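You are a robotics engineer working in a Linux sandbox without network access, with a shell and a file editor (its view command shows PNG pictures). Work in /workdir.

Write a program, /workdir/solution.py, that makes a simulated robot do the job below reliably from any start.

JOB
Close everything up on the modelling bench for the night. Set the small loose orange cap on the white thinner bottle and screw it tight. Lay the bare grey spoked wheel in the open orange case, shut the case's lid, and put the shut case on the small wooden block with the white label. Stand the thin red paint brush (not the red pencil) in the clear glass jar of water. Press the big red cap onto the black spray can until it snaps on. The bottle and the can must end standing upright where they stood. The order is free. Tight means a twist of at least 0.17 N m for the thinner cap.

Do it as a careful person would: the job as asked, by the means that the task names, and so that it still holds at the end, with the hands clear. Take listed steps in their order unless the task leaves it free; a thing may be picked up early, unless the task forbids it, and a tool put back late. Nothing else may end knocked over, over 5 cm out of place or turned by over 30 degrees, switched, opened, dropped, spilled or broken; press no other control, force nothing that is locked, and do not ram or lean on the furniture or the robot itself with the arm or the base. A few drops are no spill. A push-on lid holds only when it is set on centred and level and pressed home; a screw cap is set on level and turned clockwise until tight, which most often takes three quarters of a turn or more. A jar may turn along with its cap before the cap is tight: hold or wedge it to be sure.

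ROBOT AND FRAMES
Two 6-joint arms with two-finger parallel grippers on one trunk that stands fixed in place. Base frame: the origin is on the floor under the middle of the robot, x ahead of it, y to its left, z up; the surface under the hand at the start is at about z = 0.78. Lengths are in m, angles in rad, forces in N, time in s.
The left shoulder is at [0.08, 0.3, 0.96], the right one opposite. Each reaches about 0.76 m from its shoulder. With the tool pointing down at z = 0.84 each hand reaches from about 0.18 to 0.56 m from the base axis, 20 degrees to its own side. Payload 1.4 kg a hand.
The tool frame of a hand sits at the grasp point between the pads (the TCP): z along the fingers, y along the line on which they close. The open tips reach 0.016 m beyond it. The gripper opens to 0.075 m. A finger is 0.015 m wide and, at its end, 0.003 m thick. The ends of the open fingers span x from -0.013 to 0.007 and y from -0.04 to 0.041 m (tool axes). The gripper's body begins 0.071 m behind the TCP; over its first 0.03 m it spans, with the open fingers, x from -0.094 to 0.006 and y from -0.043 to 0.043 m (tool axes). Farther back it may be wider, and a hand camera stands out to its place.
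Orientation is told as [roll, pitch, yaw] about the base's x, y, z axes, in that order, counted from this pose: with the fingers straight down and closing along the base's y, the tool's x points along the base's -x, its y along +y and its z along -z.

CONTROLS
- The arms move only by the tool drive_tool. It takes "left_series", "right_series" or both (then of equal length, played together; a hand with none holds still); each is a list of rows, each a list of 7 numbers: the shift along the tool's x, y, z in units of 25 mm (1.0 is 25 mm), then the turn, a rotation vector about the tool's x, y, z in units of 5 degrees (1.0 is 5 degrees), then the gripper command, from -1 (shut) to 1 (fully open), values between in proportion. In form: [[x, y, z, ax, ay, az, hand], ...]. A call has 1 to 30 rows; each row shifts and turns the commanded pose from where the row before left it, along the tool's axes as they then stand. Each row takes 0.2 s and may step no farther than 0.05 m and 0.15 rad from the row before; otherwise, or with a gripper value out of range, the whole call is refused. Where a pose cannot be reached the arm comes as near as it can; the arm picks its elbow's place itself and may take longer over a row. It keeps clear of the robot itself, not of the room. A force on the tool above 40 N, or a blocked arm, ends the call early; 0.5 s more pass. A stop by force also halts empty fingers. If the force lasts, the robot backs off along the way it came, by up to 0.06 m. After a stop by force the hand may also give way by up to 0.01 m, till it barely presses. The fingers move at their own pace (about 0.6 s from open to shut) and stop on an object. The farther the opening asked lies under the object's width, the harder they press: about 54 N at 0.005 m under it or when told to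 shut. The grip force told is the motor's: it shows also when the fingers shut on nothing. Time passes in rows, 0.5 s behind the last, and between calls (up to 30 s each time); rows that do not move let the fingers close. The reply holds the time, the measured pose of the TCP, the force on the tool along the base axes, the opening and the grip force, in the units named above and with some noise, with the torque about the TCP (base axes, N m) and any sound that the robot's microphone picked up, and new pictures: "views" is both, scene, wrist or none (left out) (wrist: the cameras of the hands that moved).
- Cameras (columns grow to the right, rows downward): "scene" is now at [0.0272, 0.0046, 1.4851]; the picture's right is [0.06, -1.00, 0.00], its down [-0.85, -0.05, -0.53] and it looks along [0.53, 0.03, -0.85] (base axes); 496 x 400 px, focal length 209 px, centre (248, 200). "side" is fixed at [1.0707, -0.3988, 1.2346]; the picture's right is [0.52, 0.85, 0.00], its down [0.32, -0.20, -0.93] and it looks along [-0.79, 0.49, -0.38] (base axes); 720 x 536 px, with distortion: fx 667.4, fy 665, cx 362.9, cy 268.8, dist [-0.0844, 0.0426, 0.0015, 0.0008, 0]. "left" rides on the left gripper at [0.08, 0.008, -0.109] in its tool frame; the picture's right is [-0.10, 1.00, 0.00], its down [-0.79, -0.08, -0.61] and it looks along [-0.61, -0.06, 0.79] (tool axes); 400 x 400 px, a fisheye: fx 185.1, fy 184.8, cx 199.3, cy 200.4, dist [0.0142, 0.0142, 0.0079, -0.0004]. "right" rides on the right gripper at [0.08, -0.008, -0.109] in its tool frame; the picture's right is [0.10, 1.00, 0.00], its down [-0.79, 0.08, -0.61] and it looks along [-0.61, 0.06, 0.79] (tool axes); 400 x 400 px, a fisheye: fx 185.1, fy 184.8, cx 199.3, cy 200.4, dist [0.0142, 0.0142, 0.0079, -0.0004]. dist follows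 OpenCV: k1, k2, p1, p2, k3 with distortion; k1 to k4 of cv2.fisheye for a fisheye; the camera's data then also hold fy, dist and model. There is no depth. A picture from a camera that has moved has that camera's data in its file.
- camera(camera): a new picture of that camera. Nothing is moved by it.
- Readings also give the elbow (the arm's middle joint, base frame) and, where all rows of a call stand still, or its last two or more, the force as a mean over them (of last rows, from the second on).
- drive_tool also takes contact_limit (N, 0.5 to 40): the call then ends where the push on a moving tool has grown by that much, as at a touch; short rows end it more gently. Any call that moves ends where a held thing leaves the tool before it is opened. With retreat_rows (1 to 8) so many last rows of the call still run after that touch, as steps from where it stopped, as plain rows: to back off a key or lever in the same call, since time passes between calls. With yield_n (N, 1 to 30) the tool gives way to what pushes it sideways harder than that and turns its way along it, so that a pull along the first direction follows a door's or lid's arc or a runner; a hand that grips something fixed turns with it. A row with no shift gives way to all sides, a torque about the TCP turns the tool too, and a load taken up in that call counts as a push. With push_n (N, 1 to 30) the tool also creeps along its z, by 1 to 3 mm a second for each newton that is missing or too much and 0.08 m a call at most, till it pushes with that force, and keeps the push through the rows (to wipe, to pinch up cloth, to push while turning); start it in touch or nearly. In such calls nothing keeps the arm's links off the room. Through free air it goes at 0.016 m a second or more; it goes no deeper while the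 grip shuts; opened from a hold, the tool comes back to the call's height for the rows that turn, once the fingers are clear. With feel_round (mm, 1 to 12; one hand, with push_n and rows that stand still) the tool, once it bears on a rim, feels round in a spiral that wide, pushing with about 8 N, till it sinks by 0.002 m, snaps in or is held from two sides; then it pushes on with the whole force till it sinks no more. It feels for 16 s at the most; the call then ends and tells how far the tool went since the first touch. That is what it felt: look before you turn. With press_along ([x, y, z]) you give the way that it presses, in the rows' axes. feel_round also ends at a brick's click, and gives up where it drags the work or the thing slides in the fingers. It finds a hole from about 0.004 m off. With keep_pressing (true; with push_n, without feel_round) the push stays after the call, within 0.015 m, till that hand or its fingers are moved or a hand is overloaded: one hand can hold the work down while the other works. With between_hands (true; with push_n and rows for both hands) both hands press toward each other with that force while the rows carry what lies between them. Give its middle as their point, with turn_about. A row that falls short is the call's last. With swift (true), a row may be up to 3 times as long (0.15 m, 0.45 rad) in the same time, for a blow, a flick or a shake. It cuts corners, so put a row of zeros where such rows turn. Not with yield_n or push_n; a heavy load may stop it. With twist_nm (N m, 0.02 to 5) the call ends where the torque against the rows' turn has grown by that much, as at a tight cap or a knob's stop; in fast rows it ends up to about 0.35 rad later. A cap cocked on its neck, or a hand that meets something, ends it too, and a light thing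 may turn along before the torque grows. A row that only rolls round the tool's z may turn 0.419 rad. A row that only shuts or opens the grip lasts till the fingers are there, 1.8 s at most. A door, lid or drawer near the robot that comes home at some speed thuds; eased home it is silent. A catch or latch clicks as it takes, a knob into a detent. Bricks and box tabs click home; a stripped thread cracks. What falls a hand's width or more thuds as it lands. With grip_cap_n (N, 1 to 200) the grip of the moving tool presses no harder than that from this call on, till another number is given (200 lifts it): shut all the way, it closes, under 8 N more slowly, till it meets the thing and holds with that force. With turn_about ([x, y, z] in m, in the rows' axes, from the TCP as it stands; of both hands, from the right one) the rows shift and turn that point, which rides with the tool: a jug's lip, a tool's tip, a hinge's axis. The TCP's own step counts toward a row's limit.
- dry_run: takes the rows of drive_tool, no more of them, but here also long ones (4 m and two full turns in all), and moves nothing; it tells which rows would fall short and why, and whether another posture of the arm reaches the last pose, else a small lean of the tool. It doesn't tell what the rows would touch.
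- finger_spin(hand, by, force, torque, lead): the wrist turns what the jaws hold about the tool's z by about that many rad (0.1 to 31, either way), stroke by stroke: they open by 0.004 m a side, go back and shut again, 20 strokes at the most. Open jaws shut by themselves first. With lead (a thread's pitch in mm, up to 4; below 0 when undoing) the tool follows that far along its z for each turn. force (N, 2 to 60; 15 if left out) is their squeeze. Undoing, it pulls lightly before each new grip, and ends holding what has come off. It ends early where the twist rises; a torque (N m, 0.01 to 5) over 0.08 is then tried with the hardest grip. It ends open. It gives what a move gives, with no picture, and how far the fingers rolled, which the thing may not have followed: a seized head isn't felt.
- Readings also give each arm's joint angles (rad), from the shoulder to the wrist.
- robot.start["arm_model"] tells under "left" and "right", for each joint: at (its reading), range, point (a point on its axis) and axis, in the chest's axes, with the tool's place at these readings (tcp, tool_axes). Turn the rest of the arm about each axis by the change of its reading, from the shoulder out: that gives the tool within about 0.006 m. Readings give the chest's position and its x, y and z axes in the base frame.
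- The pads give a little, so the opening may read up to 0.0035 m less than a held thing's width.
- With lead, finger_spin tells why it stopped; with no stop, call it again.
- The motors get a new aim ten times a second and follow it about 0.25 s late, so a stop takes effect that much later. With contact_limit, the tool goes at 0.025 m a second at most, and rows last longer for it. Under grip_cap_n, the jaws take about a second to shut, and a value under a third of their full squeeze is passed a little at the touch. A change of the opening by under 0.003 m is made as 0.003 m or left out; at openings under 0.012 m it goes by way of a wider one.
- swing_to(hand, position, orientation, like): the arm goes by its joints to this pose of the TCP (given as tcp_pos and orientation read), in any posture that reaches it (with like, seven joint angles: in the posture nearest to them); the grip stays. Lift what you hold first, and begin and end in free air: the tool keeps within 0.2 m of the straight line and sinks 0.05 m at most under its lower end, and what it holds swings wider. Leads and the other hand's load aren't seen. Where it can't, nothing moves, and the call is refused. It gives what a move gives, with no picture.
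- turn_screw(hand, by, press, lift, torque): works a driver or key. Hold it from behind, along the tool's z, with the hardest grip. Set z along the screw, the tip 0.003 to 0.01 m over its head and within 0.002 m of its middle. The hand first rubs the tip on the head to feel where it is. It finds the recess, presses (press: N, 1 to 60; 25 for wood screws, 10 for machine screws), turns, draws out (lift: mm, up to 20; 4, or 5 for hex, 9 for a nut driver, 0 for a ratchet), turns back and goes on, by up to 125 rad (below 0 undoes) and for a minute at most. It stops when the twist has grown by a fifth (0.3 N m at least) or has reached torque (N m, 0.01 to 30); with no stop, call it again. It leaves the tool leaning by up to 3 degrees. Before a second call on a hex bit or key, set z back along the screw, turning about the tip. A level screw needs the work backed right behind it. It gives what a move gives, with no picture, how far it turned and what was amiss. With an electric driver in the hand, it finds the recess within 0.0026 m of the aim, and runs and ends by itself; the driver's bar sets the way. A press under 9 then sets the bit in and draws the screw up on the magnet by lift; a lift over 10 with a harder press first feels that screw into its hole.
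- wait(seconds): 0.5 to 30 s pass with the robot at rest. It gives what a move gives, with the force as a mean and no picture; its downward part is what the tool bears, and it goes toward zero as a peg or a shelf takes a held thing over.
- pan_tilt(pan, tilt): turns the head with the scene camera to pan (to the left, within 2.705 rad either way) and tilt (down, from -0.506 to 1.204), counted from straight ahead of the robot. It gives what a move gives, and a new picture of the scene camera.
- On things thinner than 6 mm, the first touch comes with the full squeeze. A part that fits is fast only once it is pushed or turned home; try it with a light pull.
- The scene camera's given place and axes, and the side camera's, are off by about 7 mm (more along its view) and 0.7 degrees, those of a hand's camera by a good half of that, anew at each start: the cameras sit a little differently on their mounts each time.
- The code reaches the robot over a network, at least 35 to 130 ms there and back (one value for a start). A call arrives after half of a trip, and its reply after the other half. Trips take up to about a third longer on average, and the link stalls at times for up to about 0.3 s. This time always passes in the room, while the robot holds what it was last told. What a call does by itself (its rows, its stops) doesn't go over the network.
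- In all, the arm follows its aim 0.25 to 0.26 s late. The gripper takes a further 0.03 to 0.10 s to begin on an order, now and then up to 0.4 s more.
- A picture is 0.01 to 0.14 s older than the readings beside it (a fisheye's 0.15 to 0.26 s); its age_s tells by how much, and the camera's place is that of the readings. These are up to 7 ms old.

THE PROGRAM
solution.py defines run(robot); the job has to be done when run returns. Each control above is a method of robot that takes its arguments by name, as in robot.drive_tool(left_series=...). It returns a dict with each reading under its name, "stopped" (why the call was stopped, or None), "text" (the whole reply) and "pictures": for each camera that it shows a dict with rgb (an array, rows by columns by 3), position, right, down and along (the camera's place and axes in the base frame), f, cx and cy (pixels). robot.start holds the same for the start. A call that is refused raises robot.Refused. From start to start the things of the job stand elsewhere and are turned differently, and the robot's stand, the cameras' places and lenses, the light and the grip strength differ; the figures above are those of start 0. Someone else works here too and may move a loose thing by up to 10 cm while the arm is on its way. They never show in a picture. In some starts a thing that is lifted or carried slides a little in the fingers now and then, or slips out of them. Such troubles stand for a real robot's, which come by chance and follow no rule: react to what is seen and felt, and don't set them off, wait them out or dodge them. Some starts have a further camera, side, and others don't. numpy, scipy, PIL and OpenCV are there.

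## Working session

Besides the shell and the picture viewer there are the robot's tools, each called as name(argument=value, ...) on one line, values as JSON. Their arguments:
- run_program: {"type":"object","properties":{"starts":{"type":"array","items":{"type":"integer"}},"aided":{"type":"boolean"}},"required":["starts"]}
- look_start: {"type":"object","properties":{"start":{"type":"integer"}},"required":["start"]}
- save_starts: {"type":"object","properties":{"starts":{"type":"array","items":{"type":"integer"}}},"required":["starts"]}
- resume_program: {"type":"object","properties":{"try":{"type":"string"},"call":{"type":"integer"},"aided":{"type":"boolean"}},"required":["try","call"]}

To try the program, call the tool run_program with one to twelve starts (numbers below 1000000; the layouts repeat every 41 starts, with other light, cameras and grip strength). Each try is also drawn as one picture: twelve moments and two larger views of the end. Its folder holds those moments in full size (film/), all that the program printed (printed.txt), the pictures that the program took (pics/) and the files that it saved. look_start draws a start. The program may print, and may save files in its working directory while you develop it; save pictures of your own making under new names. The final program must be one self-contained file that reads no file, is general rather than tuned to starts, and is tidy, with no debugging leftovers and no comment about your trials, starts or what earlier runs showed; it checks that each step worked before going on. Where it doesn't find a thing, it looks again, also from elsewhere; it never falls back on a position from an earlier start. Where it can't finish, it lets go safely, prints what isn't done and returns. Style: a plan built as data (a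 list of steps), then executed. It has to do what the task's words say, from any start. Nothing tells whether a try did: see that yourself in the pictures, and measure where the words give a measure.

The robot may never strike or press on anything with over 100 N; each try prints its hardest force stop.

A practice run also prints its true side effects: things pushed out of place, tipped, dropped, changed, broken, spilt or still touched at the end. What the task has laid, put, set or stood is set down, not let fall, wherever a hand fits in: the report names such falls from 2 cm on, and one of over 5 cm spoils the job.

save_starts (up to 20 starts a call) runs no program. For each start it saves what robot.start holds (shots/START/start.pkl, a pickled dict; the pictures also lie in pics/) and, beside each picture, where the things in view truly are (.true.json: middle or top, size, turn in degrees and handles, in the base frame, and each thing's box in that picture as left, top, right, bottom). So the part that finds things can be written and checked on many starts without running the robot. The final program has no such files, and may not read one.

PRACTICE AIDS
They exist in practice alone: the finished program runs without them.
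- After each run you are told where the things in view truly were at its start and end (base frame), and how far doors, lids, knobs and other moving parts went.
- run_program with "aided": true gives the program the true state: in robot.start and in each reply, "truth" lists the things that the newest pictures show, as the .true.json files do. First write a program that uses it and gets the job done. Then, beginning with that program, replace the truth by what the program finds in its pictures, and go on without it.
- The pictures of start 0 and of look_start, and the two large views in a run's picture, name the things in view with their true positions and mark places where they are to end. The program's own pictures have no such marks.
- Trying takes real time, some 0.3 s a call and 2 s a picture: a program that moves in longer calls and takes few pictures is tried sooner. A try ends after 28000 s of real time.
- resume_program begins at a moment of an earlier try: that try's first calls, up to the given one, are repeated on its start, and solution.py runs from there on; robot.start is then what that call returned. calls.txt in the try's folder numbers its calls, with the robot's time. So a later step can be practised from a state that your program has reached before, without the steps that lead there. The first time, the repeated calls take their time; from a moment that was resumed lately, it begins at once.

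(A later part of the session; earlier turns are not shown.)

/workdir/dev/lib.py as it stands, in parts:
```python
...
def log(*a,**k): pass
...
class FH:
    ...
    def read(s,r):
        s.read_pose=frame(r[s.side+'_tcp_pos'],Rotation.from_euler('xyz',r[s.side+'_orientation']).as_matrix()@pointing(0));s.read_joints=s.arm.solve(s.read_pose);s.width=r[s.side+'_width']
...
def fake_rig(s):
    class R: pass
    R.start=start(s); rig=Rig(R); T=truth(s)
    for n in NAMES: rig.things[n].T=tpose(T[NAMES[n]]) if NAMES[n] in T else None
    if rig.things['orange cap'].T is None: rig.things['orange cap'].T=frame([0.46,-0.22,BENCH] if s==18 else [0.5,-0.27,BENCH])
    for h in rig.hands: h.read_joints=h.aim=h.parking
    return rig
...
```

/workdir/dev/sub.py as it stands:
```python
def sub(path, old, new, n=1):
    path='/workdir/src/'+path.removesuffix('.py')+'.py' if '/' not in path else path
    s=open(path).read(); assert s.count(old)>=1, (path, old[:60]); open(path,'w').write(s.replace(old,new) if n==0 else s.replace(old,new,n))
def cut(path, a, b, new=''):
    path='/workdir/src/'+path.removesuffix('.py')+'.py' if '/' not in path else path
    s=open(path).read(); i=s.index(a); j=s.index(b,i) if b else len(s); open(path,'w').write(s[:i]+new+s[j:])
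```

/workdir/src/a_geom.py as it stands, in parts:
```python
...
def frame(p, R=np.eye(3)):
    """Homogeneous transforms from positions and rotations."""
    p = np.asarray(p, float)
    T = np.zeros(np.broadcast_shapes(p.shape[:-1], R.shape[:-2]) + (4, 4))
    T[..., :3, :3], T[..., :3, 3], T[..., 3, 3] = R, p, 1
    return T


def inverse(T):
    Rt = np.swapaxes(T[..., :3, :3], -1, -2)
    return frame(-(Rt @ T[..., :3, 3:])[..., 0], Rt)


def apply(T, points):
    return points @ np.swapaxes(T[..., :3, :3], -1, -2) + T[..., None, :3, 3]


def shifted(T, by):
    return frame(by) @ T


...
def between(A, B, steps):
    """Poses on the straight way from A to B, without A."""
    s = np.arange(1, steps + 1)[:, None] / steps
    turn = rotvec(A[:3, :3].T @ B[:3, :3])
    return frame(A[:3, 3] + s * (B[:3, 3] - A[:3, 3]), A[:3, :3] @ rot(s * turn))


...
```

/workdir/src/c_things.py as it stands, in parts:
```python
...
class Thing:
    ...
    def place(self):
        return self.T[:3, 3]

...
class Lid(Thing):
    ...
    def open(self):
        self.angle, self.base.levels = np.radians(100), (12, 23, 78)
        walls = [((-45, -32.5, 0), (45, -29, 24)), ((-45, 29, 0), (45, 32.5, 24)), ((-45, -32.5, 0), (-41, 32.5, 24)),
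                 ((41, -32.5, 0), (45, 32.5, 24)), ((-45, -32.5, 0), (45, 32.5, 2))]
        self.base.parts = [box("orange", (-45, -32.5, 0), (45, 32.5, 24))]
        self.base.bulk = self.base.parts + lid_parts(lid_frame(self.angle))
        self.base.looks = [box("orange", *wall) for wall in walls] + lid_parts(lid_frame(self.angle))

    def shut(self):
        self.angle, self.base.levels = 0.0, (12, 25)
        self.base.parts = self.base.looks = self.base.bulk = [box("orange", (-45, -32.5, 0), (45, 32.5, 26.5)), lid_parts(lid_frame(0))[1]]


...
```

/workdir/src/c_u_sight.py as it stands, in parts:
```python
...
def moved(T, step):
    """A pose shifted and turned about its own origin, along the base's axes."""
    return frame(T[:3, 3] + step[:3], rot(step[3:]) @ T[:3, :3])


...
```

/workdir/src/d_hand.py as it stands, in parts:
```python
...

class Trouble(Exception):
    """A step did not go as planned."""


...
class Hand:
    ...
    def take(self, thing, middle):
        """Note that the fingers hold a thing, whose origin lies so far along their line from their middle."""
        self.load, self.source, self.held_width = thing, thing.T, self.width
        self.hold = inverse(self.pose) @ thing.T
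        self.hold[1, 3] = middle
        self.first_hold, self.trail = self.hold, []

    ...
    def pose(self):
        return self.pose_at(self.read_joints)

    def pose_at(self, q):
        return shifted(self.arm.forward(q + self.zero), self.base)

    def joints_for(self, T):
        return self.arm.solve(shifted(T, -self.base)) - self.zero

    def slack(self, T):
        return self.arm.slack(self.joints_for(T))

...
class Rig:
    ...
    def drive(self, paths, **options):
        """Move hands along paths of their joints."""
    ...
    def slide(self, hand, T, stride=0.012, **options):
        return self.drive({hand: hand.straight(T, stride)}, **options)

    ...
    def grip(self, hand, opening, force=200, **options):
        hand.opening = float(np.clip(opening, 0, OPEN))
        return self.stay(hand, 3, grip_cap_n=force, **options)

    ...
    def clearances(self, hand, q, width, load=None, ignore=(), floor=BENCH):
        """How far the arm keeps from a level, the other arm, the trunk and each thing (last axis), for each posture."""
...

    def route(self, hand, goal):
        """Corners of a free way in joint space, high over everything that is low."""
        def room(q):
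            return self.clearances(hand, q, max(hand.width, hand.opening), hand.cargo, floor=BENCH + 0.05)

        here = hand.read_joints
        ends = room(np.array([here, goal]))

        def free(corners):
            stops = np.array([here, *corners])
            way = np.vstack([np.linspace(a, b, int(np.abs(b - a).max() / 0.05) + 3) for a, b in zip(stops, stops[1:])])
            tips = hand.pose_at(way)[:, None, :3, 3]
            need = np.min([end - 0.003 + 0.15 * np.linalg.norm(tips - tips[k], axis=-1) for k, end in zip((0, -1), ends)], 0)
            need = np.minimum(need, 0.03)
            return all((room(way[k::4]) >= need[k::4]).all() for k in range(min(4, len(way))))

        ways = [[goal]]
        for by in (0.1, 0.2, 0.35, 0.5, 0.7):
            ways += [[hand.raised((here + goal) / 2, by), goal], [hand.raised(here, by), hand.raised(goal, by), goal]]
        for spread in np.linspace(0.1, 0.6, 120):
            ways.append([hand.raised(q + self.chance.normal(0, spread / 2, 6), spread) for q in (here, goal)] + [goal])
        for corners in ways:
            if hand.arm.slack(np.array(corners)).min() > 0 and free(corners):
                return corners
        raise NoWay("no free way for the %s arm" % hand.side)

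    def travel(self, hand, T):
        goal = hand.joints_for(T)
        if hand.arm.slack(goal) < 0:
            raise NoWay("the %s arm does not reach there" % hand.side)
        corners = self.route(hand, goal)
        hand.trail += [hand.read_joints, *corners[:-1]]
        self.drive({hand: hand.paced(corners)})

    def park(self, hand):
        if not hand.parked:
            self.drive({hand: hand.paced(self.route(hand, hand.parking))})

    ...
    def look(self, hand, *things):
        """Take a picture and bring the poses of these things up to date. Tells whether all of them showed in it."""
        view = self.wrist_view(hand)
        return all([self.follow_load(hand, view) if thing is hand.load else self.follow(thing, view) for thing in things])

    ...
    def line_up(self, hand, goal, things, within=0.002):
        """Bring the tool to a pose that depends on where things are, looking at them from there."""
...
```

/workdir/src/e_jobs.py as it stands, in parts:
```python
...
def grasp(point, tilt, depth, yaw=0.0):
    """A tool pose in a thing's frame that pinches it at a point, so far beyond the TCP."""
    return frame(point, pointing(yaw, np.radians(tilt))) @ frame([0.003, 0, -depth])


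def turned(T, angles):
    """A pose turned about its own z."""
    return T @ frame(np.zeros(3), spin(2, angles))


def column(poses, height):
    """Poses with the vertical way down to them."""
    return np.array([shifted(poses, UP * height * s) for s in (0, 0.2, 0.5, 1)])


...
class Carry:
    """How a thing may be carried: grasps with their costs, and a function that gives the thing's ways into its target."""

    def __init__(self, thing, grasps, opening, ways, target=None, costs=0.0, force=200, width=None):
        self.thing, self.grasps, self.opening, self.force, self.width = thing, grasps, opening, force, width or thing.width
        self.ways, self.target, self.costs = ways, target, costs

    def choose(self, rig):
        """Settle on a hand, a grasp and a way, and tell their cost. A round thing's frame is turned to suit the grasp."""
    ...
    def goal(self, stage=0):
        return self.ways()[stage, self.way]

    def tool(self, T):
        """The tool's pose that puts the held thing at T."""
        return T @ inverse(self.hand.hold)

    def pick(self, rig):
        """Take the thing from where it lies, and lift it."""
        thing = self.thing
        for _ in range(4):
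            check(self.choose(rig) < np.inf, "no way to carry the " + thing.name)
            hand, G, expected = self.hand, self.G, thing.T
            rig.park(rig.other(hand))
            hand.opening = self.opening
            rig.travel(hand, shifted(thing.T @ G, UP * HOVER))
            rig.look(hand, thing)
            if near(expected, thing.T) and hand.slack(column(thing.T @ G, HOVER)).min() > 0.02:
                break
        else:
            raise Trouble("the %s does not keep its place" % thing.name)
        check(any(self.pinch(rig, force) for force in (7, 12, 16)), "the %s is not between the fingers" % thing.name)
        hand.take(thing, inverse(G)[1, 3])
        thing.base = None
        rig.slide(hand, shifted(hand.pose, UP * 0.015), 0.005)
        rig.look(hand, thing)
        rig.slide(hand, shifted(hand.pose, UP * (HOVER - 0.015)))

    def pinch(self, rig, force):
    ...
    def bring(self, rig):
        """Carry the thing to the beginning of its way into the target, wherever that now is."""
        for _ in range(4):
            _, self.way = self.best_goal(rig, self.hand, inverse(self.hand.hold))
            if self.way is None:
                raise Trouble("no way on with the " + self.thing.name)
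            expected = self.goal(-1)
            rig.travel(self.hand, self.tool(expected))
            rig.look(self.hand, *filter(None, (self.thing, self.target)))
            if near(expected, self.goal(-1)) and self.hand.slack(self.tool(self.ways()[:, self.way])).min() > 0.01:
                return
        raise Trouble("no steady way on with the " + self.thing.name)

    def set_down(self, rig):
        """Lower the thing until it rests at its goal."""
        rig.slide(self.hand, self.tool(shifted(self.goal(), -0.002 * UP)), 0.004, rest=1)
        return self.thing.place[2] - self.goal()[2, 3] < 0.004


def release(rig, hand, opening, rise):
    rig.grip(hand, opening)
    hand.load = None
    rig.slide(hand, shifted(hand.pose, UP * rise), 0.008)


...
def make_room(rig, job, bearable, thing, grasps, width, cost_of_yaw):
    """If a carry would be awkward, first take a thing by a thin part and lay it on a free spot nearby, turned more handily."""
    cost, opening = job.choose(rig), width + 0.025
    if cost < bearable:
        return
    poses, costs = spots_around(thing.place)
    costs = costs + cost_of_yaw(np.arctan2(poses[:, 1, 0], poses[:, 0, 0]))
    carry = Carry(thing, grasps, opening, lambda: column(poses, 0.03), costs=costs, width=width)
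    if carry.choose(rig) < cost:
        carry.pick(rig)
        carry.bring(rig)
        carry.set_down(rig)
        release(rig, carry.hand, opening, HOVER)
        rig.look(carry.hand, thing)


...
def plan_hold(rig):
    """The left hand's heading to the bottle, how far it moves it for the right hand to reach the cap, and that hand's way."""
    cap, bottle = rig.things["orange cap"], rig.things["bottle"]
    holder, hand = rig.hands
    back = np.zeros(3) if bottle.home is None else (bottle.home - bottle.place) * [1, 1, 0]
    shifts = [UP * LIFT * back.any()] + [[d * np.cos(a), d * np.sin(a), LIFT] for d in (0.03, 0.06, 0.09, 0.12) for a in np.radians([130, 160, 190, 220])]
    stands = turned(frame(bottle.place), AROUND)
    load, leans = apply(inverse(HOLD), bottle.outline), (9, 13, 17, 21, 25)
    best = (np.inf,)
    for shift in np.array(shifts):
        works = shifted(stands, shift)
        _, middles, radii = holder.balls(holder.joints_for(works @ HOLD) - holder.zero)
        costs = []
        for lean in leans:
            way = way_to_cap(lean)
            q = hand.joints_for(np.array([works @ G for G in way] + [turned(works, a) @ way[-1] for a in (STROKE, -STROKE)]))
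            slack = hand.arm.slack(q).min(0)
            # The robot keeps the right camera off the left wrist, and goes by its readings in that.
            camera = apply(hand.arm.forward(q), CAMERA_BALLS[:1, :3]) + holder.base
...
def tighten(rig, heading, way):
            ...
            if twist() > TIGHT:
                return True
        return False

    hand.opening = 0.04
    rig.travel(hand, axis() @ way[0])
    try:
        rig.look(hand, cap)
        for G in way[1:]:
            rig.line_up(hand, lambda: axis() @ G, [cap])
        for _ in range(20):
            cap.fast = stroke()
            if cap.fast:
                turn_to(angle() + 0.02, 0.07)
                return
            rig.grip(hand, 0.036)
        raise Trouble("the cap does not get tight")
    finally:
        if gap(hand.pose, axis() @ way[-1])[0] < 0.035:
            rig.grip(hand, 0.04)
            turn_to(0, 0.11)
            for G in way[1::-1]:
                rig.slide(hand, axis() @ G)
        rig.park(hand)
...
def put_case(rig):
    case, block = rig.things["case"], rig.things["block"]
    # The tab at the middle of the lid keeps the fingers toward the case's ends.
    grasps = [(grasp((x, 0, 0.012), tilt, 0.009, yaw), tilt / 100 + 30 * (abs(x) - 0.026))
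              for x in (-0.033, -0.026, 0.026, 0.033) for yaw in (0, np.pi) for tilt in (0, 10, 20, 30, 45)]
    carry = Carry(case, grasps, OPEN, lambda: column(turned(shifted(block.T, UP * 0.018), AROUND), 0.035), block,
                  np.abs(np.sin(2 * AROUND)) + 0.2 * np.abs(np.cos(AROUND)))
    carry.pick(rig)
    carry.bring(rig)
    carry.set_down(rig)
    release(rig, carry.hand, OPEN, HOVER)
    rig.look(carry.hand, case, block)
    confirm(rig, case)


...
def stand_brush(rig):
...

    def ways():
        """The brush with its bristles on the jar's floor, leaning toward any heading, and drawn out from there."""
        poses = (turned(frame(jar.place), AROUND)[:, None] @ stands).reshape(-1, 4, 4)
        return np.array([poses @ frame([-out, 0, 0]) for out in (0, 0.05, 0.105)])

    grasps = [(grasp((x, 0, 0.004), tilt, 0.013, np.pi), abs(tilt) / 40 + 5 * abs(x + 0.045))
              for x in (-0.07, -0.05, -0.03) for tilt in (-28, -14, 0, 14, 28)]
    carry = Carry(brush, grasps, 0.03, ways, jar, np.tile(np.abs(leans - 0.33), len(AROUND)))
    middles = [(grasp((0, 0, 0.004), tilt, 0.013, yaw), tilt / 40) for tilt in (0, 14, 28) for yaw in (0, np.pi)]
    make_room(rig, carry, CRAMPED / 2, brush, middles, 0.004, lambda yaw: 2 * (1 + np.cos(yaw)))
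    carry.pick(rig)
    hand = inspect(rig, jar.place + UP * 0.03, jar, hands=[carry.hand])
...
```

```bash
cd /workdir && cat dev/sub.py; cat dev/t17.py; cat src/a_geom.py | sed -n 1,75p; cat src/c_u_sight.py
```

```text
def sub(path, old, new, n=1):
    path='/workdir/src/'+path.removesuffix('.py')+'.py' if '/' not in path else path
    s=open(path).read(); assert s.count(old)>=1, (path, old[:60]); open(path,'w').write(s.replace(old,new) if n==0 else s.replace(old,new,n))
def cut(path, a, b, new=''):
    path='/workdir/src/'+path.removesuffix('.py')+'.py' if '/' not in path else path
    s=open(path).read(); i=s.index(a); j=s.index(b,i) if b else len(s); open(path,'w').write(s[:i]+new+s[j:])
exec(open('/workdir/dev/lib.py').read())
class Stop(Exception): pass
out=[]
def log(*a): out.append(' '.join(str(x) for x in a))
def halt(*a,**k): raise Stop
Rig.park=halt; Rig.travel=halt
t0=time.time()
for s in eval(sys.argv[1]):
    rig=fake_rig(s); th=rig.things; o=[]; rng=np.random.default_rng(s+1000*int(sys.argv[2]))
    for t in th.values():
        if t.looks: t.T=shifted(t.T,rng.normal([-.002,0,-.001],[.002,.002,.001]))
    for h in rig.hands:
        h.zero=np.radians(rng.uniform(-1,1,6)*[.3,.3,.3,3.5,2,2.7]); h.base=h.arm.forward(h.rest)[:3,3]-h.arm.forward(h.rest+h.zero)[:3,3]
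    for f in (set_thinner_cap,lay_wheel,shut_case,put_case,cap_can,stand_brush,screw_thinner_cap):
        out.clear()
        try: f(rig)
        except Stop:
            w=out[-1].split()
            if f is screw_thinner_cap: o.append(w[2][:3]+'*'*('0.01' in out[-1])); continue
            k=[i for i,x in enumerate(w) if x in HANDS][0]; o.append('%s%.1f'%(w[k][0],float(w[k-1]))+'*'*(f in (lay_wheel,stand_brush) and len(out)!=2))
        except Trouble: o.append('NONE')
        except ValueError: o.append('?')
        if f is set_thinner_cap: th['orange cap'].T=shifted(th['bottle'].T,UP*0.108)
        if f is lay_wheel: th['wheel'].T=shifted(th['case'].T,UP*.002)
        if f is shut_case: th['lid'].shut(); th['wheel'].T=None
        if f is put_case: th['case'].T=shifted(th['block'].T,UP*0.018)
        if f is cap_can: th['red cap'].T=shifted(th['can'].T,UP*0.148)
    if 'NONE' in o or any(float(x.strip('lr*'))>2.2 or '*' in x[2:] and x is not o[-1] for x in o): print(s,*o,flush=True)
print(time.time()-t0)
import collections
import contextlib
import functools

import cv2
import numpy as np
from scipy.spatial import ConvexHull
from scipy.spatial.transform import Rotation

BENCH = 0.78
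UP = np.array([0.0, 0.0, 1.0])
HANDS = ("left", "right")


# ---------------------------------------------------------------- geometry

def spin(axis, angle):
    """Rotation matrices about a coordinate axis (0, 1, 2), for any array of angles."""
    angle = np.asarray(angle, float)
    j, k = (axis + 1) % 3, (axis + 2) % 3
    R = np.zeros(angle.shape + (3, 3))
    R[..., axis, axis] = 1
    R[..., j, j] = R[..., k, k] = np.cos(angle)
    R[..., k, j] = np.sin(angle)
    R[..., j, k] = -np.sin(angle)
    return R


def rot(vector):
    return Rotation.from_rotvec(vector).as_matrix()


def rotvec(R):
    return Rotation.from_matrix(R).as_rotvec()


def wrap(angle):
    return (angle + np.pi) % (2 * np.pi) - np.pi


def unit(v):
    return v / (np.linalg.norm(v, axis=-1, keepdims=True) + 1e-12)


def frame(p, R=np.eye(3)):
    """Homogeneous transforms from positions and rotations."""
    p = np.asarray(p, float)
    T = np.zeros(np.broadcast_shapes(p.shape[:-1], R.shape[:-2]) + (4, 4))
    T[..., :3, :3], T[..., :3, 3], T[..., 3, 3] = R, p, 1
    return T


def inverse(T):
    Rt = np.swapaxes(T[..., :3, :3], -1, -2)
    return frame(-(Rt @ T[..., :3, 3:])[..., 0], Rt)


def apply(T, points):
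    return points @ np.swapaxes(T[..., :3, :3], -1, -2) + T[..., None, :3, 3]


def shifted(T, by):
    return frame(by) @ T


def pointing(yaw, tilt=0.0):
    """Tool axes: fingers down, leaning by tilt toward the heading yaw, closing across it."""
    return spin(2, yaw) @ spin(1, np.pi - np.asarray(tilt))


def between(A, B, steps):
    """Poses on the straight way from A to B, without A."""
    s = np.arange(1, steps + 1)[:, None] / steps
    turn = rotvec(A[:3, :3].T @ B[:3, :3])
    return frame(A[:3, 3] + s * (B[:3, 3] - A[:3, 3]), A[:3, :3] @ rot(s * turn))


# ---------------------------------------------------------------- fitting shapes to pictures

OPPONENTS = np.array([[1 / 3, 2, 0], [1 / 3, -2, 1.2], [1 / 3, 0, -1.2]], np.float32)     # brightness, red-green, green-blue


def hidden(eye, points, things):
    """Whether any of the things, given as (parts, pose), lies between the eye and each point."""
    result = np.zeros(len(points), bool)
    rays = unit(points - eye)
    for parts, T in things:
        local_eye, local = (eye - T[:3, 3]) @ T[:3, :3], (points - T[:3, 3]) @ T[:3, :3]
        for part in parts:
            low, high = part.points.min(0), part.points.max(0)
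            miss = np.linalg.norm(np.cross(rays, apply(T, (low + high)[None] / 2) - eye), axis=-1)
            near = ~result & (miss < np.linalg.norm(high - low) / 2)
            if part.colour != "olive" and near.any():
                result[near] = part.hides(local_eye, local[near])
    return result


def edge_marks(parts, T, view, others, reach):
    """Marks on the edges that a view should show: their places, the way across them (one pixel long), their weights,
    and how much the picture looks like that edge at each pixel along that way."""
    eye, steps, marks = (view.eye - T[:3, 3]) @ T[:3, :3], np.arange(-reach - 4, reach + 5), []
    for part in parts:
        place, along, first, second = part.edges
        facing = [((eye - place) * normal).sum(1) > 0 for normal in (first, second)]
        shown = np.flatnonzero((facing[0] != facing[1]) | facing[0] & ((first * second).sum(1) < 0.7))
        rim, ray = (facing[0] != facing[1])[shown], place[shown] - eye
        pixel = np.linalg.norm(ray, axis=1, keepdims=True) / view.focal[0]
        across = np.cross(along[shown], unit(ray))
        weight = np.linalg.norm(across, axis=1) / pixel[:, 0]
        across = pixel * unit(across) * np.sign((across * (first + second)[shown]).sum(1))[:, None] @ T[:3, :3].T
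        place = apply(T, place[shown])
        pixels = view.project(place[:, None] + steps[:, None] * across[:, None])
        free = view.sees(pixels)
        seen = free[:, reach + 2:reach + 7].all(1) & ~hidden(view.eye, place, [(parts, T), *others])
        if not seen.any():
            continue
        place, across, weight, rim, pixels, free = (a[seen] for a in (place, across, weight, rim, pixels, free))
        line = view.sample(view.smooth, pixels)
        change, ratio = (np.linalg.norm((tones[:, 5:-3] - tones[:, 3:-5]) @ OPPONENTS, axis=-1) for tones in (line, np.log(line + 4)))
        peak, ratio = (cv2.dilate(values, np.ones((1, 5), np.uint8)) for values in (change, ratio))
        likeness = (change / (peak + 1e-6)) ** 2 * ratio ** 2 / (ratio ** 2 + 0.1 ** 2)
        rim &= ~hidden(view.eye, view.eye + 2 * (place + 2 * across - view.eye), [(parts, T)])
        if part.colour in view.colours:
            colour = cv2.blur(view.sample(view.colours[part.colour], pixels), (3, 1))
            inner, outer = colour[:, 2:-6], colour[:, 6:-2]
            likeness *= np.where(rim[:, None], 0.35 + 0.25 * inner + 0.4 * ramp(inner - outer, 0, 0.5) - 0.3 * ramp(outer - inner, 0, 0.5), 0.35 + 0.35 * inner)
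        valid = free[:, 5:-3] & free[:, 3:-5]
        likeness = np.where(valid, likeness, 0.2)
        marks.append((place, across, np.minimum(weight, 4) * np.where(rim, 1, 0.5), likeness))
    return marks


def near(A, B):
    distance, angle = gap(A, B)
    return distance < 0.015 and angle < 0.15


def moved(T, step):
    """A pose shifted and turned about its own origin, along the base's axes."""
    return frame(T[:3, 3] + step[:3], rot(step[3:]) @ T[:3, :3])


class Fit:
    """The pose near a guess at which a shape's edges lie best on those of some pictures.
    The guess may be off by freedom @ (some numbers of about one)."""

    def __init__(self, parts, guess, freedom, views, others=()):
        self.T, self.support, self.length = guess, 0.0, 0.0
        nearest = min(np.linalg.norm(view.eye - guess[:3, 3]) for view in views)
        reach = int(np.clip(2.5 * np.abs(freedom[:3]).max() * 185 / nearest, 6, 30))
        amounts = np.zeros(freedom.shape[1])
        for stage, reach in enumerate((reach, 6, 5)):
            marks = [mark for view in views for mark in edge_marks(parts, self.T, view, others, reach)]
            if not marks:
                return
            place, across, weight, likeness = map(np.concatenate, zip(*marks))
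            slopes = np.c_[across, np.cross(place - self.T[:3, 3], across)] @ freedom / (across ** 2).sum(1)[:, None]
            self.length = weight.sum()
            weight = weight / self.length * min(self.length / 5, 40)
            step = self.search(slopes, weight, likeness) if stage == 0 else np.zeros_like(amounts)
            offsets = np.arange(-reach, reach + 1)
            for width in (2.0, 1.5, 1.2, 1.0, 1.0):
                nearness = np.exp(-0.5 * ((offsets - (slopes @ step)[:, None]) / width) ** 2)
                pull = likeness ** 2 * nearness
                aims, trust = pull @ offsets / (pull.sum(1) + 1e-9), 4 * weight * pull.sum(1) / (pull.sum(1) + 0.25)
                step = np.linalg.solve((slopes.T * trust) @ slopes + np.eye(len(step)), slopes.T @ (trust * aims) - amounts)
            amounts = amounts + step
            self.T = moved(guess, freedom @ amounts)
        self.support = np.average((likeness * np.sqrt(nearness)).max(1), weights=weight)

    @property
    def worth(self):
        return self.support * min(self.length / 60, 1)

    @staticmethod
    def search(slopes, weight, likeness):
        """The best of many random steps."""
        chance = np.random.default_rng(0)
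        reach, every = likeness.shape[1] // 2, slice(None, None, len(weight) // 400 + 1)
        table = np.pad(cv2.GaussianBlur(likeness[every].astype(np.float32), (7, 1), 1.2), ((0, 0), (1, 1)), constant_values=0.1)
        steps = 1.1 * chance.normal(size=(1200, slopes.shape[1]))
        for spread in (0.25, 0.1, None):
            columns = np.clip((steps @ slopes[every].T).round().astype(int) + reach + 1, 0, 2 * reach + 2)
            scores = 60 * table[np.arange(len(table)), columns] @ weight[every] / weight[every].sum() - 0.5 * (steps ** 2).sum(1)
            best = steps[np.argsort(-scores)[:12]]
            if spread:
                steps = np.vstack([best, np.repeat(best, 30, axis=0) + spread * chance.normal(size=(360, slopes.shape[1]))])
        return best[0]


def fit_standing(thing, T, views, others, shift=0.008):
    """Fit a thing that stands level. A lean comes from the camera's error, and is taken out so that the top stays."""
    def level(T, height):
        yaw = np.arctan2(T[1, 0], T[0, 0])
        return frame(T[:3, 3] + height * (T[:3, 2] - UP), spin(2, yaw))

    guess, rise = level(T, 0), 0.0018
    if abs(guess[2, 3] - BENCH) < 0.008:
        guess[2, 3], rise = BENCH, 0.0018 if thing.name == "jar" else 0.001
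    fit = Fit(thing.looks, guess, np.diag([shift, shift, rise, 0.01, 0.01, 0 if thing.round else 0.08]), views, others)
    fit.T = level(fit.T, thing.points[:, 2].max())
    if thing.name == "brush" and len(views) > 1:
        girths = red_girths(fit.T, views, others)
        fit.support += min(np.interp(girths.min(), [0.2, 0.45], [-0.25, 0.1]), np.interp(girths[0], [1.25, 1.55], [0.1, -0.25]))
    return fit


def red_girths(T, views, others):
    """How much red lies across each quarter of a handle. A brush is red all along and tapers, a pencil is thick to its end."""
    points = apply(T, np.array([(x, y, 2.5) for x in range(-72, 52, 4) for y in range(-15, 16)]) / 1000).reshape(31, 31, 3)
    sums, total = 1e-3, 1e-3
    for view in views:
        pixels, ray = view.project(points), (view.eye - T[:3, 3]) @ T[:3, :3]
        tones = view.sample(view.smooth, pixels) + 1
        red = np.log(tones[..., 0] / tones[..., 1])
        girth = (red[:, 6:-6] - np.median(np.c_[red[:, :6], red[:, -6:]], axis=1, keepdims=True)).sum(1) * ray[2] / np.hypot(*ray[1:])
        weight = (view.sees(pixels).all(1) & ~hidden(view.eye, points[:, 15], others)) / (ray @ ray) ** 2
        sums, total = sums + weight * girth, total + weight
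    return np.array([np.median(part) for part in np.array_split(sums / total, 4)])


# ---------------------------------------------------------------- finding things

CELL = 0.003
AREA = np.array([[0.17, -0.49], [0.82, 0.55]])


class Overlay:
    """What some pictures show together at any height over a part of the bench, past the things that are known."""

    def __init__(self, views, known, middle=None, reach=0.0):
        area = AREA if middle is None else middle[:2] + np.array([[-1], [1]]) * (reach + 0.05)
        self.views, self.known, self.maps, self.free = views, known, {}, [view.free.copy() for view in views]
        for view, free in zip(views, self.free):
            for thing in known:
                for part in thing.bulk:
                    outline = cv2.convexHull(view.project(apply(thing.T, part.points)).round().astype(np.int32))
                    cv2.fillConvexPoly(free, outline, 0)
                    cv2.polylines(free, [outline], True, 0, 3)
        self.grid = np.stack(np.meshgrid(*[np.arange(a, b, CELL) for a, b in area.T], [BENCH], indexing="ij"), -1)[:, :, 0]

    def layer(self, height):
        """The mean of each colour, and of the squared slopes of the brightness, over the views."""
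        if height not in self.maps:
            points, sums, total = self.grid + UP * height, 0, 0
            for view, free in zip(self.views, self.free):
                pixels = view.project(points)
                weight = (view.sample(free, pixels, cv2.INTER_NEAREST) / (((points - view.eye) ** 2).sum(-1) + 0.04)).astype(np.float32)
                grey = np.log(view.sample(view.smooth, pixels).sum(-1) + 10)
                dx, dy = np.gradient(grey)
                size = dx * dx + dy * dy + 0.03 ** 2
                layers = [view.sample(image, pixels) for image in view.colours.values()] + [(dx * dx - dy * dy) / size, 2 * dx * dy / size]
                sums, total = sums + np.array(layers) * weight, total + weight
            self.maps[height] = dict(zip([*self.views[0].colours, "xx", "xy"], sums / (total + 0.5)))
        return self.maps[height]

    def response(self, thing, yaw):
        """How well a thing fits at each place: edges along its outline, and its colour inside but not around it."""
        half = int((max(np.linalg.norm(part.points[:, :2], axis=1).max() for part in thing.bulk) + 0.016) / CELL)
        x, y = np.mgrid[-half:half + 1, -half:half + 1] * CELL
        score = 0
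        for height in np.array(thing.levels) / 1000:
            gaps = np.array([part.distance(np.stack([x, y, 0 * x + height], -1) @ spin(2, yaw)) for part in thing.bulk])
            whole, around = ramp(gaps.min(0), 0.002, -0.001), (gaps.min(0) > 0.004) & (gaps.min(0) < 0.015)
            dx, dy = np.gradient(cv2.GaussianBlur(whole, (0, 0), 0.7))
            size = (dx * dx + dy * dy).sum()
            kernels = {"xx": (dx * dx - dy * dy) / size, "xy": 2 * dx * dy / size} if thing.name != "brush" else {}
            for colour in {part.colour for part in thing.bulk}:
                inside = ramp(gaps[[part.colour == colour for part in thing.bulk]].min(0), 0.002, -0.001)
                kernels[colour] = (inside - 0.8 * around * inside.sum() / around.sum()) / whole.sum()
            score = score + sum(cv2.filter2D(self.layer(height)[key], -1, kernel, borderType=cv2.BORDER_CONSTANT)
                                for key, kernel in kernels.items())
        return score / len(thing.levels)

    def find(self, thing, others):
        """The best fit of a thing on the bench, from the likeliest places and from where it was."""
        yaws = np.radians([0] if thing.round else np.arange(0, 360, 4 if thing.name == "brush" else 10))
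        scores = np.array([self.response(thing, yaw) for yaw in yaws])
        for other in self.known:
            scores[:, other.distance(self.grid + UP * 0.01) < 0] -= 1
        guesses, left = [], scores.copy()
        for _ in range(12 if thing.name == "brush" else 5):
            k, i, j = np.unravel_index(left.argmax(), left.shape)
            guesses.append(frame(self.grid[i, j], spin(2, yaws[k])))
            left[:, max(i - 12, 0):i + 13, max(j - 12, 0):j + 13] -= 0.02
            left[np.abs(wrap(yaws - yaws[k])) < 0.4, max(i - 6, 0):i + 7, max(j - 6, 0):j + 7] = -9

        def merit(fit):
            i, j = np.clip(((fit.T[:2, 3] - self.grid[0, 0, :2]) / CELL).round().astype(int), 1, np.array(scores.shape[1:]) - 2)
            turn = np.abs(wrap(yaws - np.arctan2(fit.T[1, 0], fit.T[0, 0])))
            stayed = thing.T is not None and near(fit.T, thing.T)
            return scores[turn <= turn.min() + 0.08, i - 1:i + 2, j - 1:j + 2].max() + fit.worth + 0.06 * stayed

        return max((fit_standing(thing, T, self.views, others, 0.006) for T in guesses + [thing.T] * (thing.T is not None)), key=merit)
```

```bash
cd /workdir && cat > /tmp/e.py <<'E'
exec(open('/workdir/dev/sub.py').read())
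cut('e_jobs','    # The tab at the middle of the lid keeps','    carry.pick(rig)\n    carry.bring(rig)\n    carry.set_down(rig)\n    release(rig, carry.hand, OPEN, HOVER)','''    # The tab at the middle of the lid keeps the fingers toward the case's ends, the farther the more they lean over it.
    ends = ((25, 0), (27, 10), (30, 20), (34, 30), (41, 45), (-35, 0), (-32, 10), (-28, 20), (-26, 30), (-26, 45))
    grasps = [(turned(np.eye(4), yaw) @ grasp((x / 1000, 0, 0.012), tilt, 0.009), tilt / 100 + 0.03 * (abs(x) - 25))
              for x, tilt in ends for yaw in (0, np.pi)]
    carry = Carry(case, grasps, OPEN, lambda: column(turned(shifted(block.T, UP * 0.018), AROUND), 0.024), block,
                  np.abs(np.sin(2 * AROUND)) + 0.2 * np.abs(np.cos(AROUND)), lift=0.042)
''')
sub('e_jobs','''costs=0.0, force=200, width=None):''','''costs=0.0, force=200, width=None, lift=HOVER):''')
sub('e_jobs','''        self.ways, self.target, self.costs = ways, target, costs
''','''        self.ways, self.target, self.costs, self.lift = ways, target, costs, lift
''')
sub('e_jobs','''        rig.slide(hand, shifted(hand.pose, UP * 0.015), 0.005)
        rig.look(hand, thing)
        rig.slide(hand, shifted(hand.pose, UP * (HOVER - 0.015)))
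''','''        start = hand.pose
        rig.slide(hand, shifted(start, UP * 0.015), 0.005)
        rig.look(hand, thing)
        rig.slide(hand, shifted(start, UP * self.lift))
''')
sub('e_jobs','''            rig.travel(self.hand, self.tool(expected))''','''            rig.convey(self.hand, self.tool(expected))''')
sub('d_hand','''    def park(self, hand):''','''    def level_way(self, hand, start, end, width, load, ignore=()):
        """The path of the joints on the straight line between two poses, if that is free and within reach."""
        distance, angle = gap(start, end)
        path = hand.joints_for(np.array([start, *between(start, end, int(max(distance, angle / 4) / 0.015) + 1)]))
        if hand.arm.slack(path).min() > 0.01 and np.abs(np.diff(path, axis=0)).max() < 0.2:
            room = self.clearances(hand, path, width, load, ignore)
            if (room >= np.minimum(room[[0, -1]].min(0) - 0.003, 0.012)).all():
                return path[1:]
        return None

    def convey(self, hand, T):
        """Take a load to a pose without lifting or tilting it more than it must be."""
        path = self.level_way(hand, hand.pose, T, hand.width, hand.cargo)
        log('   convey', path is not None)
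        if path is None:
            return self.travel(hand, T)
        hand.trail += [hand.read_joints, *path[:-1]]
        self.drive({hand: path})

    def park(self, hand):''')
# tighten
sub('e_jobs','''    holder, hand = rig.hands

    def axis(angle=0.0):
        return turned(frame(cap.place - UP * 0.107), heading + angle)
''','''    holder, hand = rig.hands
    seen_with = None

    def axis(angle=0.0):
        """The bottle's foot, which goes along where the left hand gives way."""
        given = 0 if seen_with is None else holder.pose[:3, 3] - seen_with
        return turned(frame(cap.place + given - UP * 0.107), heading + angle)
''')
sub('e_jobs','''        for G in way[1:]:
            rig.line_up(hand, lambda: axis() @ G, [cap])
''','''        hand.opening = 0.035
        rig.line_up(hand, lambda: axis() @ way[1], [cap])
        seen_with = holder.pose[:3, 3]
        rig.slide(hand, axis() @ way[2], 0.008)
''')
sub('e_jobs','rig.grip(hand, 0.036)','rig.grip(hand, 0.034)')
E
python3 /tmp/e.py
cat > dev/t58.py <<'E'
exec(open('/workdir/dev/lib.py').read())
# is the level way free for the planned carries?
class Stop(Exception): pass
out=[]
def pick(c,rig):
    cost=c.choose(rig); h=c.hand
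    p=rig.level_way(h,shifted(c.thing.T@c.G,UP*c.lift),c.goal(-1)@c.G,c.width,apply(inverse(c.G),c.thing.outline),[t for t in rig.things.values() if c.thing in (t,t.base)])
    out.append('%s %s%.1f %s'%(c.thing.name,h.side[0],cost,'ok' if p is not None else 'HIGH')); raise Stop
Carry.pick=pick
for s in eval(sys.argv[1]):
    rig=fake_rig(s); th=rig.things; out.clear()
    th['orange cap'].T=shifted(th['bottle'].T,UP*0.108)
    for f in (lay_wheel,put_case):
        try: f(rig)
        except Stop: pass
        th['lid'].shut(); th['wheel'].T=None
    print(s,*out,end=' | ',flush=True)
E
time python3 dev/t58.py "range(40)"
```

```text
0 wheel r1.8 HIGH case l0.6 ok | 1 wheel r1.8 HIGH case l0.3 ok | 2 wheel r2.2 ok case l0.8 ok | 3 wheel r2.3 ok case r1.0 ok | 4 wheel l2.0 HIGH case l0.3 ok | 5 wheel r2.3 HIGH case r1.8 HIGH | 6 case r2.0 HIGH case r4.9 HIGH | 7 wheel l2.0 ok case l0.4 ok | 8 wheel r1.9 HIGH case r0.9 HIGH | 9 wheel r1.9 HIGH case r0.5 HIGH | 10 wheel r2.2 ok case r0.8 HIGH | 11 wheel r1.7 HIGH case r1.6 HIGH | 12 wheel r2.3 HIGH case l0.9 ok | 13 wheel l2.2 ok case l1.4 ok | 14 wheel r1.7 HIGH case l1.1 ok | 15 wheel r1.9 ok case l2.6 HIGH | 16 wheel r2.4 ok case r0.6 ok | 17 wheel r1.9 ok case l0.8 ok | 18 wheel r2.0 HIGH case r0.4 ok | 19 wheel l2.3 HIGH case l1.0 ok | 20 wheel r1.9 ok case r1.3 ok | 21 wheel r2.0 HIGH case r1.2 HIGH | 22 wheel r1.8 HIGH case l0.7 ok | 23 case r0.6 ok case r0.7 ok | 24 wheel r1.7 HIGH case r1.3 HIGH | 25 wheel r2.0 HIGH case r0.8 ok | 26 wheel r1.8 HIGH case r1.2 ok | 27 wheel r2.2 ok case l0.9 ok | 28 wheel r2.2 ok case r3.0 ok | 29 wheel l2.3 HIGH case l0.5 HIGH | 30 wheel r1.9 HIGH case r0.5 ok | 31 wheel l2.7 HIGH case r2.1 ok | 32 wheel l2.0 ok case l0.8 ok | 33 wheel r3.2 HIGH case l0.6 ok | 34 wheel r2.8 HIGH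 case l0.8 ok | 35 wheel r1.8 ok case r0.6 ok | 36 wheel r1.9 ok case r0.8 ok | 37 wheel r1.8 HIGH case r0.6 ok | 38 wheel l2.0 ok case r0.8 ok | 39 wheel r1.7 HIGH case l1.1 ok | 
real	0m57.535s
user	0m55.855s
sys	0m0.647s
```

```bash
cd /workdir && cat > dev/t59.py <<'E'
exec(open('/workdir/dev/lib.py').read())
class Stop(Exception): pass
def pick(c,rig):
    cost=c.choose(rig); h=c.hand; ign=[t for t in rig.things.values() if c.thing in (t,t.base)]
    a,b=shifted(c.thing.T@c.G,UP*c.lift),c.goal(-1)@c.G; load=apply(inverse(c.G),c.thing.outline)
    if rig.level_way(h,a,b,c.width,load,ign) is None:
        q=h.joints_for(np.array([a,*between(a,b,20)])); room=rig.clearances(h,q,c.width,load,ign)
        names=['floor','other','trunk']+[t.name for t in rig.things.values() if t.T is not None and t not in ign]
        bad=room.min(0)-np.minimum(room[[0,-1]].min(0)-0.003,0.012)
        print(s,c.thing.name,h.side,'dist %.0f ang %.0f slack %.2f step %.2f'%(gap(a,b)[0]*1e3,np.degrees(gap(a,b)[1]),h.arm.slack(q).min(),np.abs(np.diff(q,axis=0)).max()),[(n,round(r*1e3)) for n,r,x in zip(names,room.min(0),bad) if x<0])
    raise Stop
Carry.pick=pick
for s in eval(sys.argv[1]):
    rig=fake_rig(s); th=rig.things
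    th['orange cap'].T=shifted(th['bottle'].T,UP*0.108)
    for f in (lay_wheel,put_case):
        try: f(rig)
        except Stop: pass
        th['lid'].shut(); th['wheel'].T=None
E
time python3 dev/t59.py "range(40)"
```

```text
0 wheel right dist 128 ang 78 slack 0.42 step 0.05 [('lid', -1)]
1 wheel right dist 152 ang 136 slack 0.67 step 0.10 [('lid', -1), ('orange cap', 5), ('bottle', 11)]
4 wheel left dist 102 ang 175 slack -1.01 step 6.10 [('lid', -1)]
5 wheel right dist 240 ang 107 slack 0.56 step 0.06 [('orange cap', -5), ('bottle', -19)]
5 case right dist 203 ang 96 slack 0.35 step 0.07 [('orange cap', 10)]
6 case right dist 64 ang 152 slack 0.30 step 0.13 [('can', 6), ('orange cap', 1), ('bottle', 6)]
6 case right dist 167 ang 2 slack 0.26 step 0.06 [('can', -6), ('orange cap', 2), ('bottle', 5)]
8 wheel right dist 132 ang 116 slack 0.48 step 0.08 [('lid', -1), ('orange cap', 0), ('bottle', 3)]
8 case right dist 189 ang 51 slack 0.35 step 0.06 [('bottle', -1)]
9 wheel right dist 275 ang 47 slack 0.45 step 0.08 [('orange cap', 1), ('bottle', 4)]
9 case right dist 213 ang 12 slack 0.38 step 0.06 [('orange cap', -5), ('bottle', -5)]
10 case right dist 303 ang 133 slack -1.05 step 6.12 [('orange cap', -7), ('bottle', -1)]
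11 wheel right dist 254 ang 100 slack 0.65 step 0.05 [('lid', -1)]
11 case right dist 208 ang 5 slack 0.47 step 0.06 [('can', 12)]
12 wheel right dist 95 ang 152 slack 0.24 step 0.12 [('lid', -1), ('orange cap', -1), ('bottle', 1)]
14 wheel right dist 259 ang 17 slack 0.45 step 0.05 [('orange cap', -4), ('bottle', -18)]
15 case left dist 160 ang 119 slack 0.55 step 0.11 [('can', 1)]
18 wheel right dist 115 ang 142 slack 0.25 step 0.12 [('lid', -1)]
19 wheel left dist 204 ang 89 slack 0.30 step 0.08 [('trunk', 7)]
21 wheel right dist 300 ang 39 slack 0.48 step 0.06 [('lid', -1)]
21 case right dist 164 ang 167 slack 0.32 step 0.14 [('can', 10)]
22 wheel right dist 141 ang 94 slack 0.37 step 0.07 [('lid', -1)]
24 wheel right dist 166 ang 84 slack 0.50 step 0.05 [('lid', -1), ('orange cap', -2), ('bottle', -21)]
24 case right dist 173 ang 85 slack 0.47 step 0.11 [('orange cap', -1), ('bottle', 2)]
25 wheel right dist 232 ang 64 slack 0.26 step 0.09 [('orange cap', -6), ('bottle', -22)]
26 wheel right dist 139 ang 126 slack 0.51 step 0.09 [('lid', -1)]
29 wheel left dist 125 ang 94 slack 0.26 step 0.09 [('can', 2)]
29 case left dist 213 ang 31 slack 0.32 step 0.05 [('can', -29)]
30 wheel right dist 171 ang 148 slack 0.27 step 0.12 [('lid', -1)]
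31 wheel left dist 255 ang 40 slack 0.10 step 0.08 [('lid', -1)]
33 wheel right dist 161 ang 26 slack 0.48 step 0.03 [('lid', 5)]
34 wheel right dist 123 ang 134 slack 0.20 step 0.12 [('lid', -1)]
37 wheel right dist 265 ang 51 slack 0.49 step 0.08 [('orange cap', -6), ('bottle', -6)]
39 wheel right dist 346 ang 22 slack 0.24 step 0.12 [('lid', -1)]
real	0m57.136s
user	0m55.185s
sys	0m0.638s
```

```bash
cd /workdir && cat > /tmp/e.py <<'E'
exec(open('/workdir/dev/sub.py').read())
cut('d_hand','    def level_way(','    def park(self, hand):','''    def level_route(self, hand, T):
        """Postures of a free way that lifts and tilts the tool no more than it must, if there is one."""
        middle = between(hand.pose, T, 2)[0]
        for detour in DETOURS:
            corner = moved(middle, detour)
            way = hand.joints_for(np.array([hand.pose, *between(hand.pose, corner, 12), *between(corner, T, 12)]))
            if hand.arm.slack(way[1:]).min() > 0.01 and np.abs(np.diff(way, axis=0)).max() < 0.3 and self.free(hand, way, BENCH, 0.02):
                return list(way[3::3])
        return None

''')
cut('d_hand','    def route(self, hand, goal):','        ways = [[goal]]','''    def free(self, hand, way, floor, margin):
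        """Whether a way keeps a margin to everything, as far as its ends allow."""
        def room(q):
            return self.clearances(hand, q, max(hand.width, hand.opening), hand.cargo, floor=floor)

        tips = hand.pose_at(way)[:, None, :3, 3]
        needs = [end - 0.003 + 0.15 * np.linalg.norm(tips - tips[k], axis=-1) for k, end in zip((0, -1), room(way[[0, -1]]))]
        need = np.minimum(np.min(needs, 0), margin)
        return all((room(way[k::4]) >= need[k::4]).all() for k in range(min(4, len(way))))

    def route(self, hand, goal):
        """Corners of a free way in joint space, high over everything that is low."""
        here = hand.read_joints
''')
sub('d_hand','''            if hand.arm.slack(np.array(corners)).min() > 0 and free(corners):
''','''            stops = np.array([here, *corners])
            way = np.vstack([np.linspace(a, b, int(np.abs(b - a).max() / 0.05) + 3) for a, b in zip(stops, stops[1:])])
            if hand.arm.slack(stops[1:]).min() > 0 and self.free(hand, way, BENCH + 0.05, 0.03):
''')
sub('d_hand','''        corners = self.route(hand, goal)
        hand.trail''','''        corners = hand.load and self.level_route(hand, T) or self.route(hand, goal)
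        if hand.load: log('   level' if len(corners) == 8 else '   HIGH route')
        hand.trail''')
sub('d_hand','''

class Trouble(Exception):''','''DETOURS = sorted((np.array([x, y, z, 0, 0, yaw]) for x in (0, -0.04, 0.04, -0.08) for y in (0, -0.04, 0.04, -0.08, 0.08)
                  for z in (0, 0.03, 0.06) for yaw in (0, -0.6, 0.6, np.pi)), key=lambda detour: np.abs(detour) @ [1, 1, 4, 0, 0, 0.05])


class Trouble(Exception):''')
sub('e_jobs','rig.convey(','rig.travel(')
E
python3 /tmp/e.py
cat > dev/t58.py <<'E'
exec(open('/workdir/dev/lib.py').read())
# is a level way free for the planned carries?
class Stop(Exception): pass
out=[]
def pick(c,rig):
    cost=c.choose(rig); h=c.hand; th=c.thing; T=th.T
    h.read_joints=h.joints_for(th.T@c.G); h.width=c.width; h.opening=0; h.take(th,0); h.read_joints=h.joints_for(shifted(th.T@c.G,UP*c.lift)); t0=time.time()
    p=rig.level_route(h,c.goal(-1)@c.G)
    out.append('%s%s'%(th.name[0],'%.0f'%((h.pose_at(p[3])[2,3]-(h.pose[2,3]+(c.goal(-1)@c.G)[2,3])/2)*100+.1) if p is not None else 'HIGH')+('(%.0fs)'%(time.time()-t0) if time.time()-t0>2 else ''))
    h.load=None; h.read_joints=h.parking; h.width=OPEN; raise Stop
Carry.pick=pick
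for s in eval(sys.argv[1]):
    rig=fake_rig(s); th=rig.things; out.clear()
    for f in (set_thinner_cap,lay_wheel,put_case,cap_can,stand_brush):
        try: f(rig)
        except Stop: pass
        if f is set_thinner_cap: th['orange cap'].T=shifted(th['bottle'].T,UP*0.108)
        if f is lay_wheel: th['lid'].shut(); th['wheel'].T=None
        if f is put_case: th['case'].T=shifted(th['block'].T,UP*0.018)
        if f is cap_can: th['red cap'].T=shifted(th['can'].T,UP*0.148)
    print(s,*out,end=' | ',flush=True)
E
time python3 dev/t58.py "range(40)"
```

```text
0 o0 wHIGH c0 rHIGH b0 | 1 o3 wHIGH c0 rHIGH b6 | 2 o0 w0 c0 rHIGH b6 | 3 o0 w0 c0 rHIGH b0 | 4 o0 wHIGH c0 rHIGH b6 | 5 o3 wHIGH c0 rHIGH bHIGH | 6 o0 cHIGH cHIGH rHIGH b0 | 7 o0 w0 c0 rHIGH b0 | 8 o0 wHIGH c0 rHIGH b6 | 9 o0 w6 cHIGH rHIGH b3 | 10 o0 w0 cHIGH rHIGH b3 | 11 o0 wHIGH c0 rHIGH b3 | 12 o0 wHIGH c0 rHIGH b0 | 13 o0 w0 c0 rHIGH b3 | 14 o0 wHIGH c0 rHIGH bHIGH | 15 o3 w0 c0 rHIGH bHIGH | 16 o3 w0 c0 rHIGH b3 | 17 o3 w0 c0 rHIGH b6 | 18 o0 wHIGH c0 rHIGH b3 | 19 o0 w0 c0 rHIGH b0 | 20 o0 w3 c0 rHIGH b3 | 21 o0 wHIGH c0 rHIGH b3 | 22 o3 wHIGH c0 rHIGH b0 | 23 o0 c0 c0 rHIGH b3 | 24 o3 wHIGH cHIGH rHIGH b3 | 25 o3 wHIGH c0 rHIGH b3 | 26 o3 wHIGH c0 rHIGH bHIGH | 27 o0 w0 c0 rHIGH b6 | 28 o0 w0 c0 rHIGH b3 | 29 o0 w0 cHIGH rHIGH b0 | 30 o0 w3 c0 rHIGH b3 | 31 o3 wHIGH c0 rHIGH b0 | 32 o3 w0 c0 rHIGH bHIGH | 33 o0 w0 c0 rHIGH b6 | 34 o0 wHIGH c0 rHIGH b3 | 35 o3 w0 c0 rHIGH b0 | 36 o0 w0 c0 rHIGH b3 | 37 o3 w0 c0 rHIGH b3 | 38 o0 w0 c0 rHIGH b0 | 39 o0 w6 c0 rHIGH bHIGH | 
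real	2m51.236s
user	2m45.903s
sys	0m2.101s
```

```bash
cd /workdir && cat > /tmp/e.py <<'E'
exec(open('/workdir/dev/sub.py').read())
sub('d_hand','for z in (0, 0.03, 0.06) for yaw','for z in (0, 0.03, 0.06, 0.1, 0.14) for yaw')
cut('e_jobs','    carry = Carry(case, grasps, OPEN, lambda: column(turned(shifted(block.T','    carry.pick(rig)\n    carry.bring(rig)\n    carry.set_down(rig)\n    release(rig, carry.hand, OPEN, HOVER)','''
    def ways():
        """Held by one end, the case would turn over in a fall. So it goes low and straight across, or else by any way."""
        down = column(turned(shifted(block.T, UP * 0.018), AROUND), 0.024)
        start = shifted(case.T, UP * (down[-1, 0, 2, 3] - case.place[2]))
        across = np.stack([between(start, T, 4) for T in down[-1]], 1)
        return np.concatenate([np.concatenate([down, way]) for way in (across, down[[-1] * 4])], 1)

    askew = np.abs(np.sin(2 * AROUND)) + 0.2 * np.abs(np.cos(AROUND))
    carry = Carry(case, grasps, OPEN, ways, block, np.r_[askew, askew + 2.5], lift=0.042)
''')
E
python3 /tmp/e.py; time python3 dev/t58.py "range(40)"
```

```text
0 o0 wHIGH c0 r10 b0 | 1 o3 wHIGH(2s) c0 rHIGH b6 | 2 o0 w0 c0 r10 b6 | 3 o0 w0 c0 r10 b0 | 4 o0 wHIGH c0 r10 b6 | 5 o3 wHIGH c0 r10 b10 | 6 o0 c14 cHIGH r10 b0 | 7 o0 w0 c0 r10 b0 | 8 o0 wHIGH c0 rHIGH b6 | 9 o0 w6 c0 r10 b3 | 10 o0 w0 c6 r10 b3 | 11 o0 wHIGH c0 r10 b3 | 12 o0 wHIGH c0 r10 b0 | 13 o0 w0 c0 r10 b3 | 14 o0 w14 c0 r10 b14 | 15 o3 w0 c0 r10 bHIGH | 16 o3 w0 c0 r10 b3 | 17 o3 w0 c0 r10 b6 | 18 o0 wHIGH c0 r10 b3 | 19 o0 w0 c0 r10 b0 | 20 o0 w3 c0 r10 b3 | 21 o0 wHIGH c0 r10 b3 | 22 o3 wHIGH c0 r10 b0 | 23 o0 c0 c0 r10 b3 | 24 o3 wHIGH c0 r10 b3 | 25 o3 wHIGH(2s) c0 r10 b3 | 26 o3 wHIGH c0 r10 bHIGH | 27 o0 w0 c0 r10 b6 | 28 o0 w0 c0 r10 b3 | 29 o0 w0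 cHIGH r10 b0 | 30 o0 w3 c0 r10 b3 | 31 o3 wHIGH c0 r10 b0 | 32 o3 w0 c0 r10 bHIGH | 33 o0 w0 c0 r10 b6 | 34 o0 wHIGH c0 r10 b3 | 35 o3 w0 c0 r10 b0 | 36 o0 w0 c0 rHIGH b3 | 37 o3 w0 c0 r10 b3 | 38 o0 w0 c0 r10 b0 | 39 o0 w6 c0 r10 bHIGH | 
real	3m13.364s
user	3m8.198s
sys	0m0.660s
```

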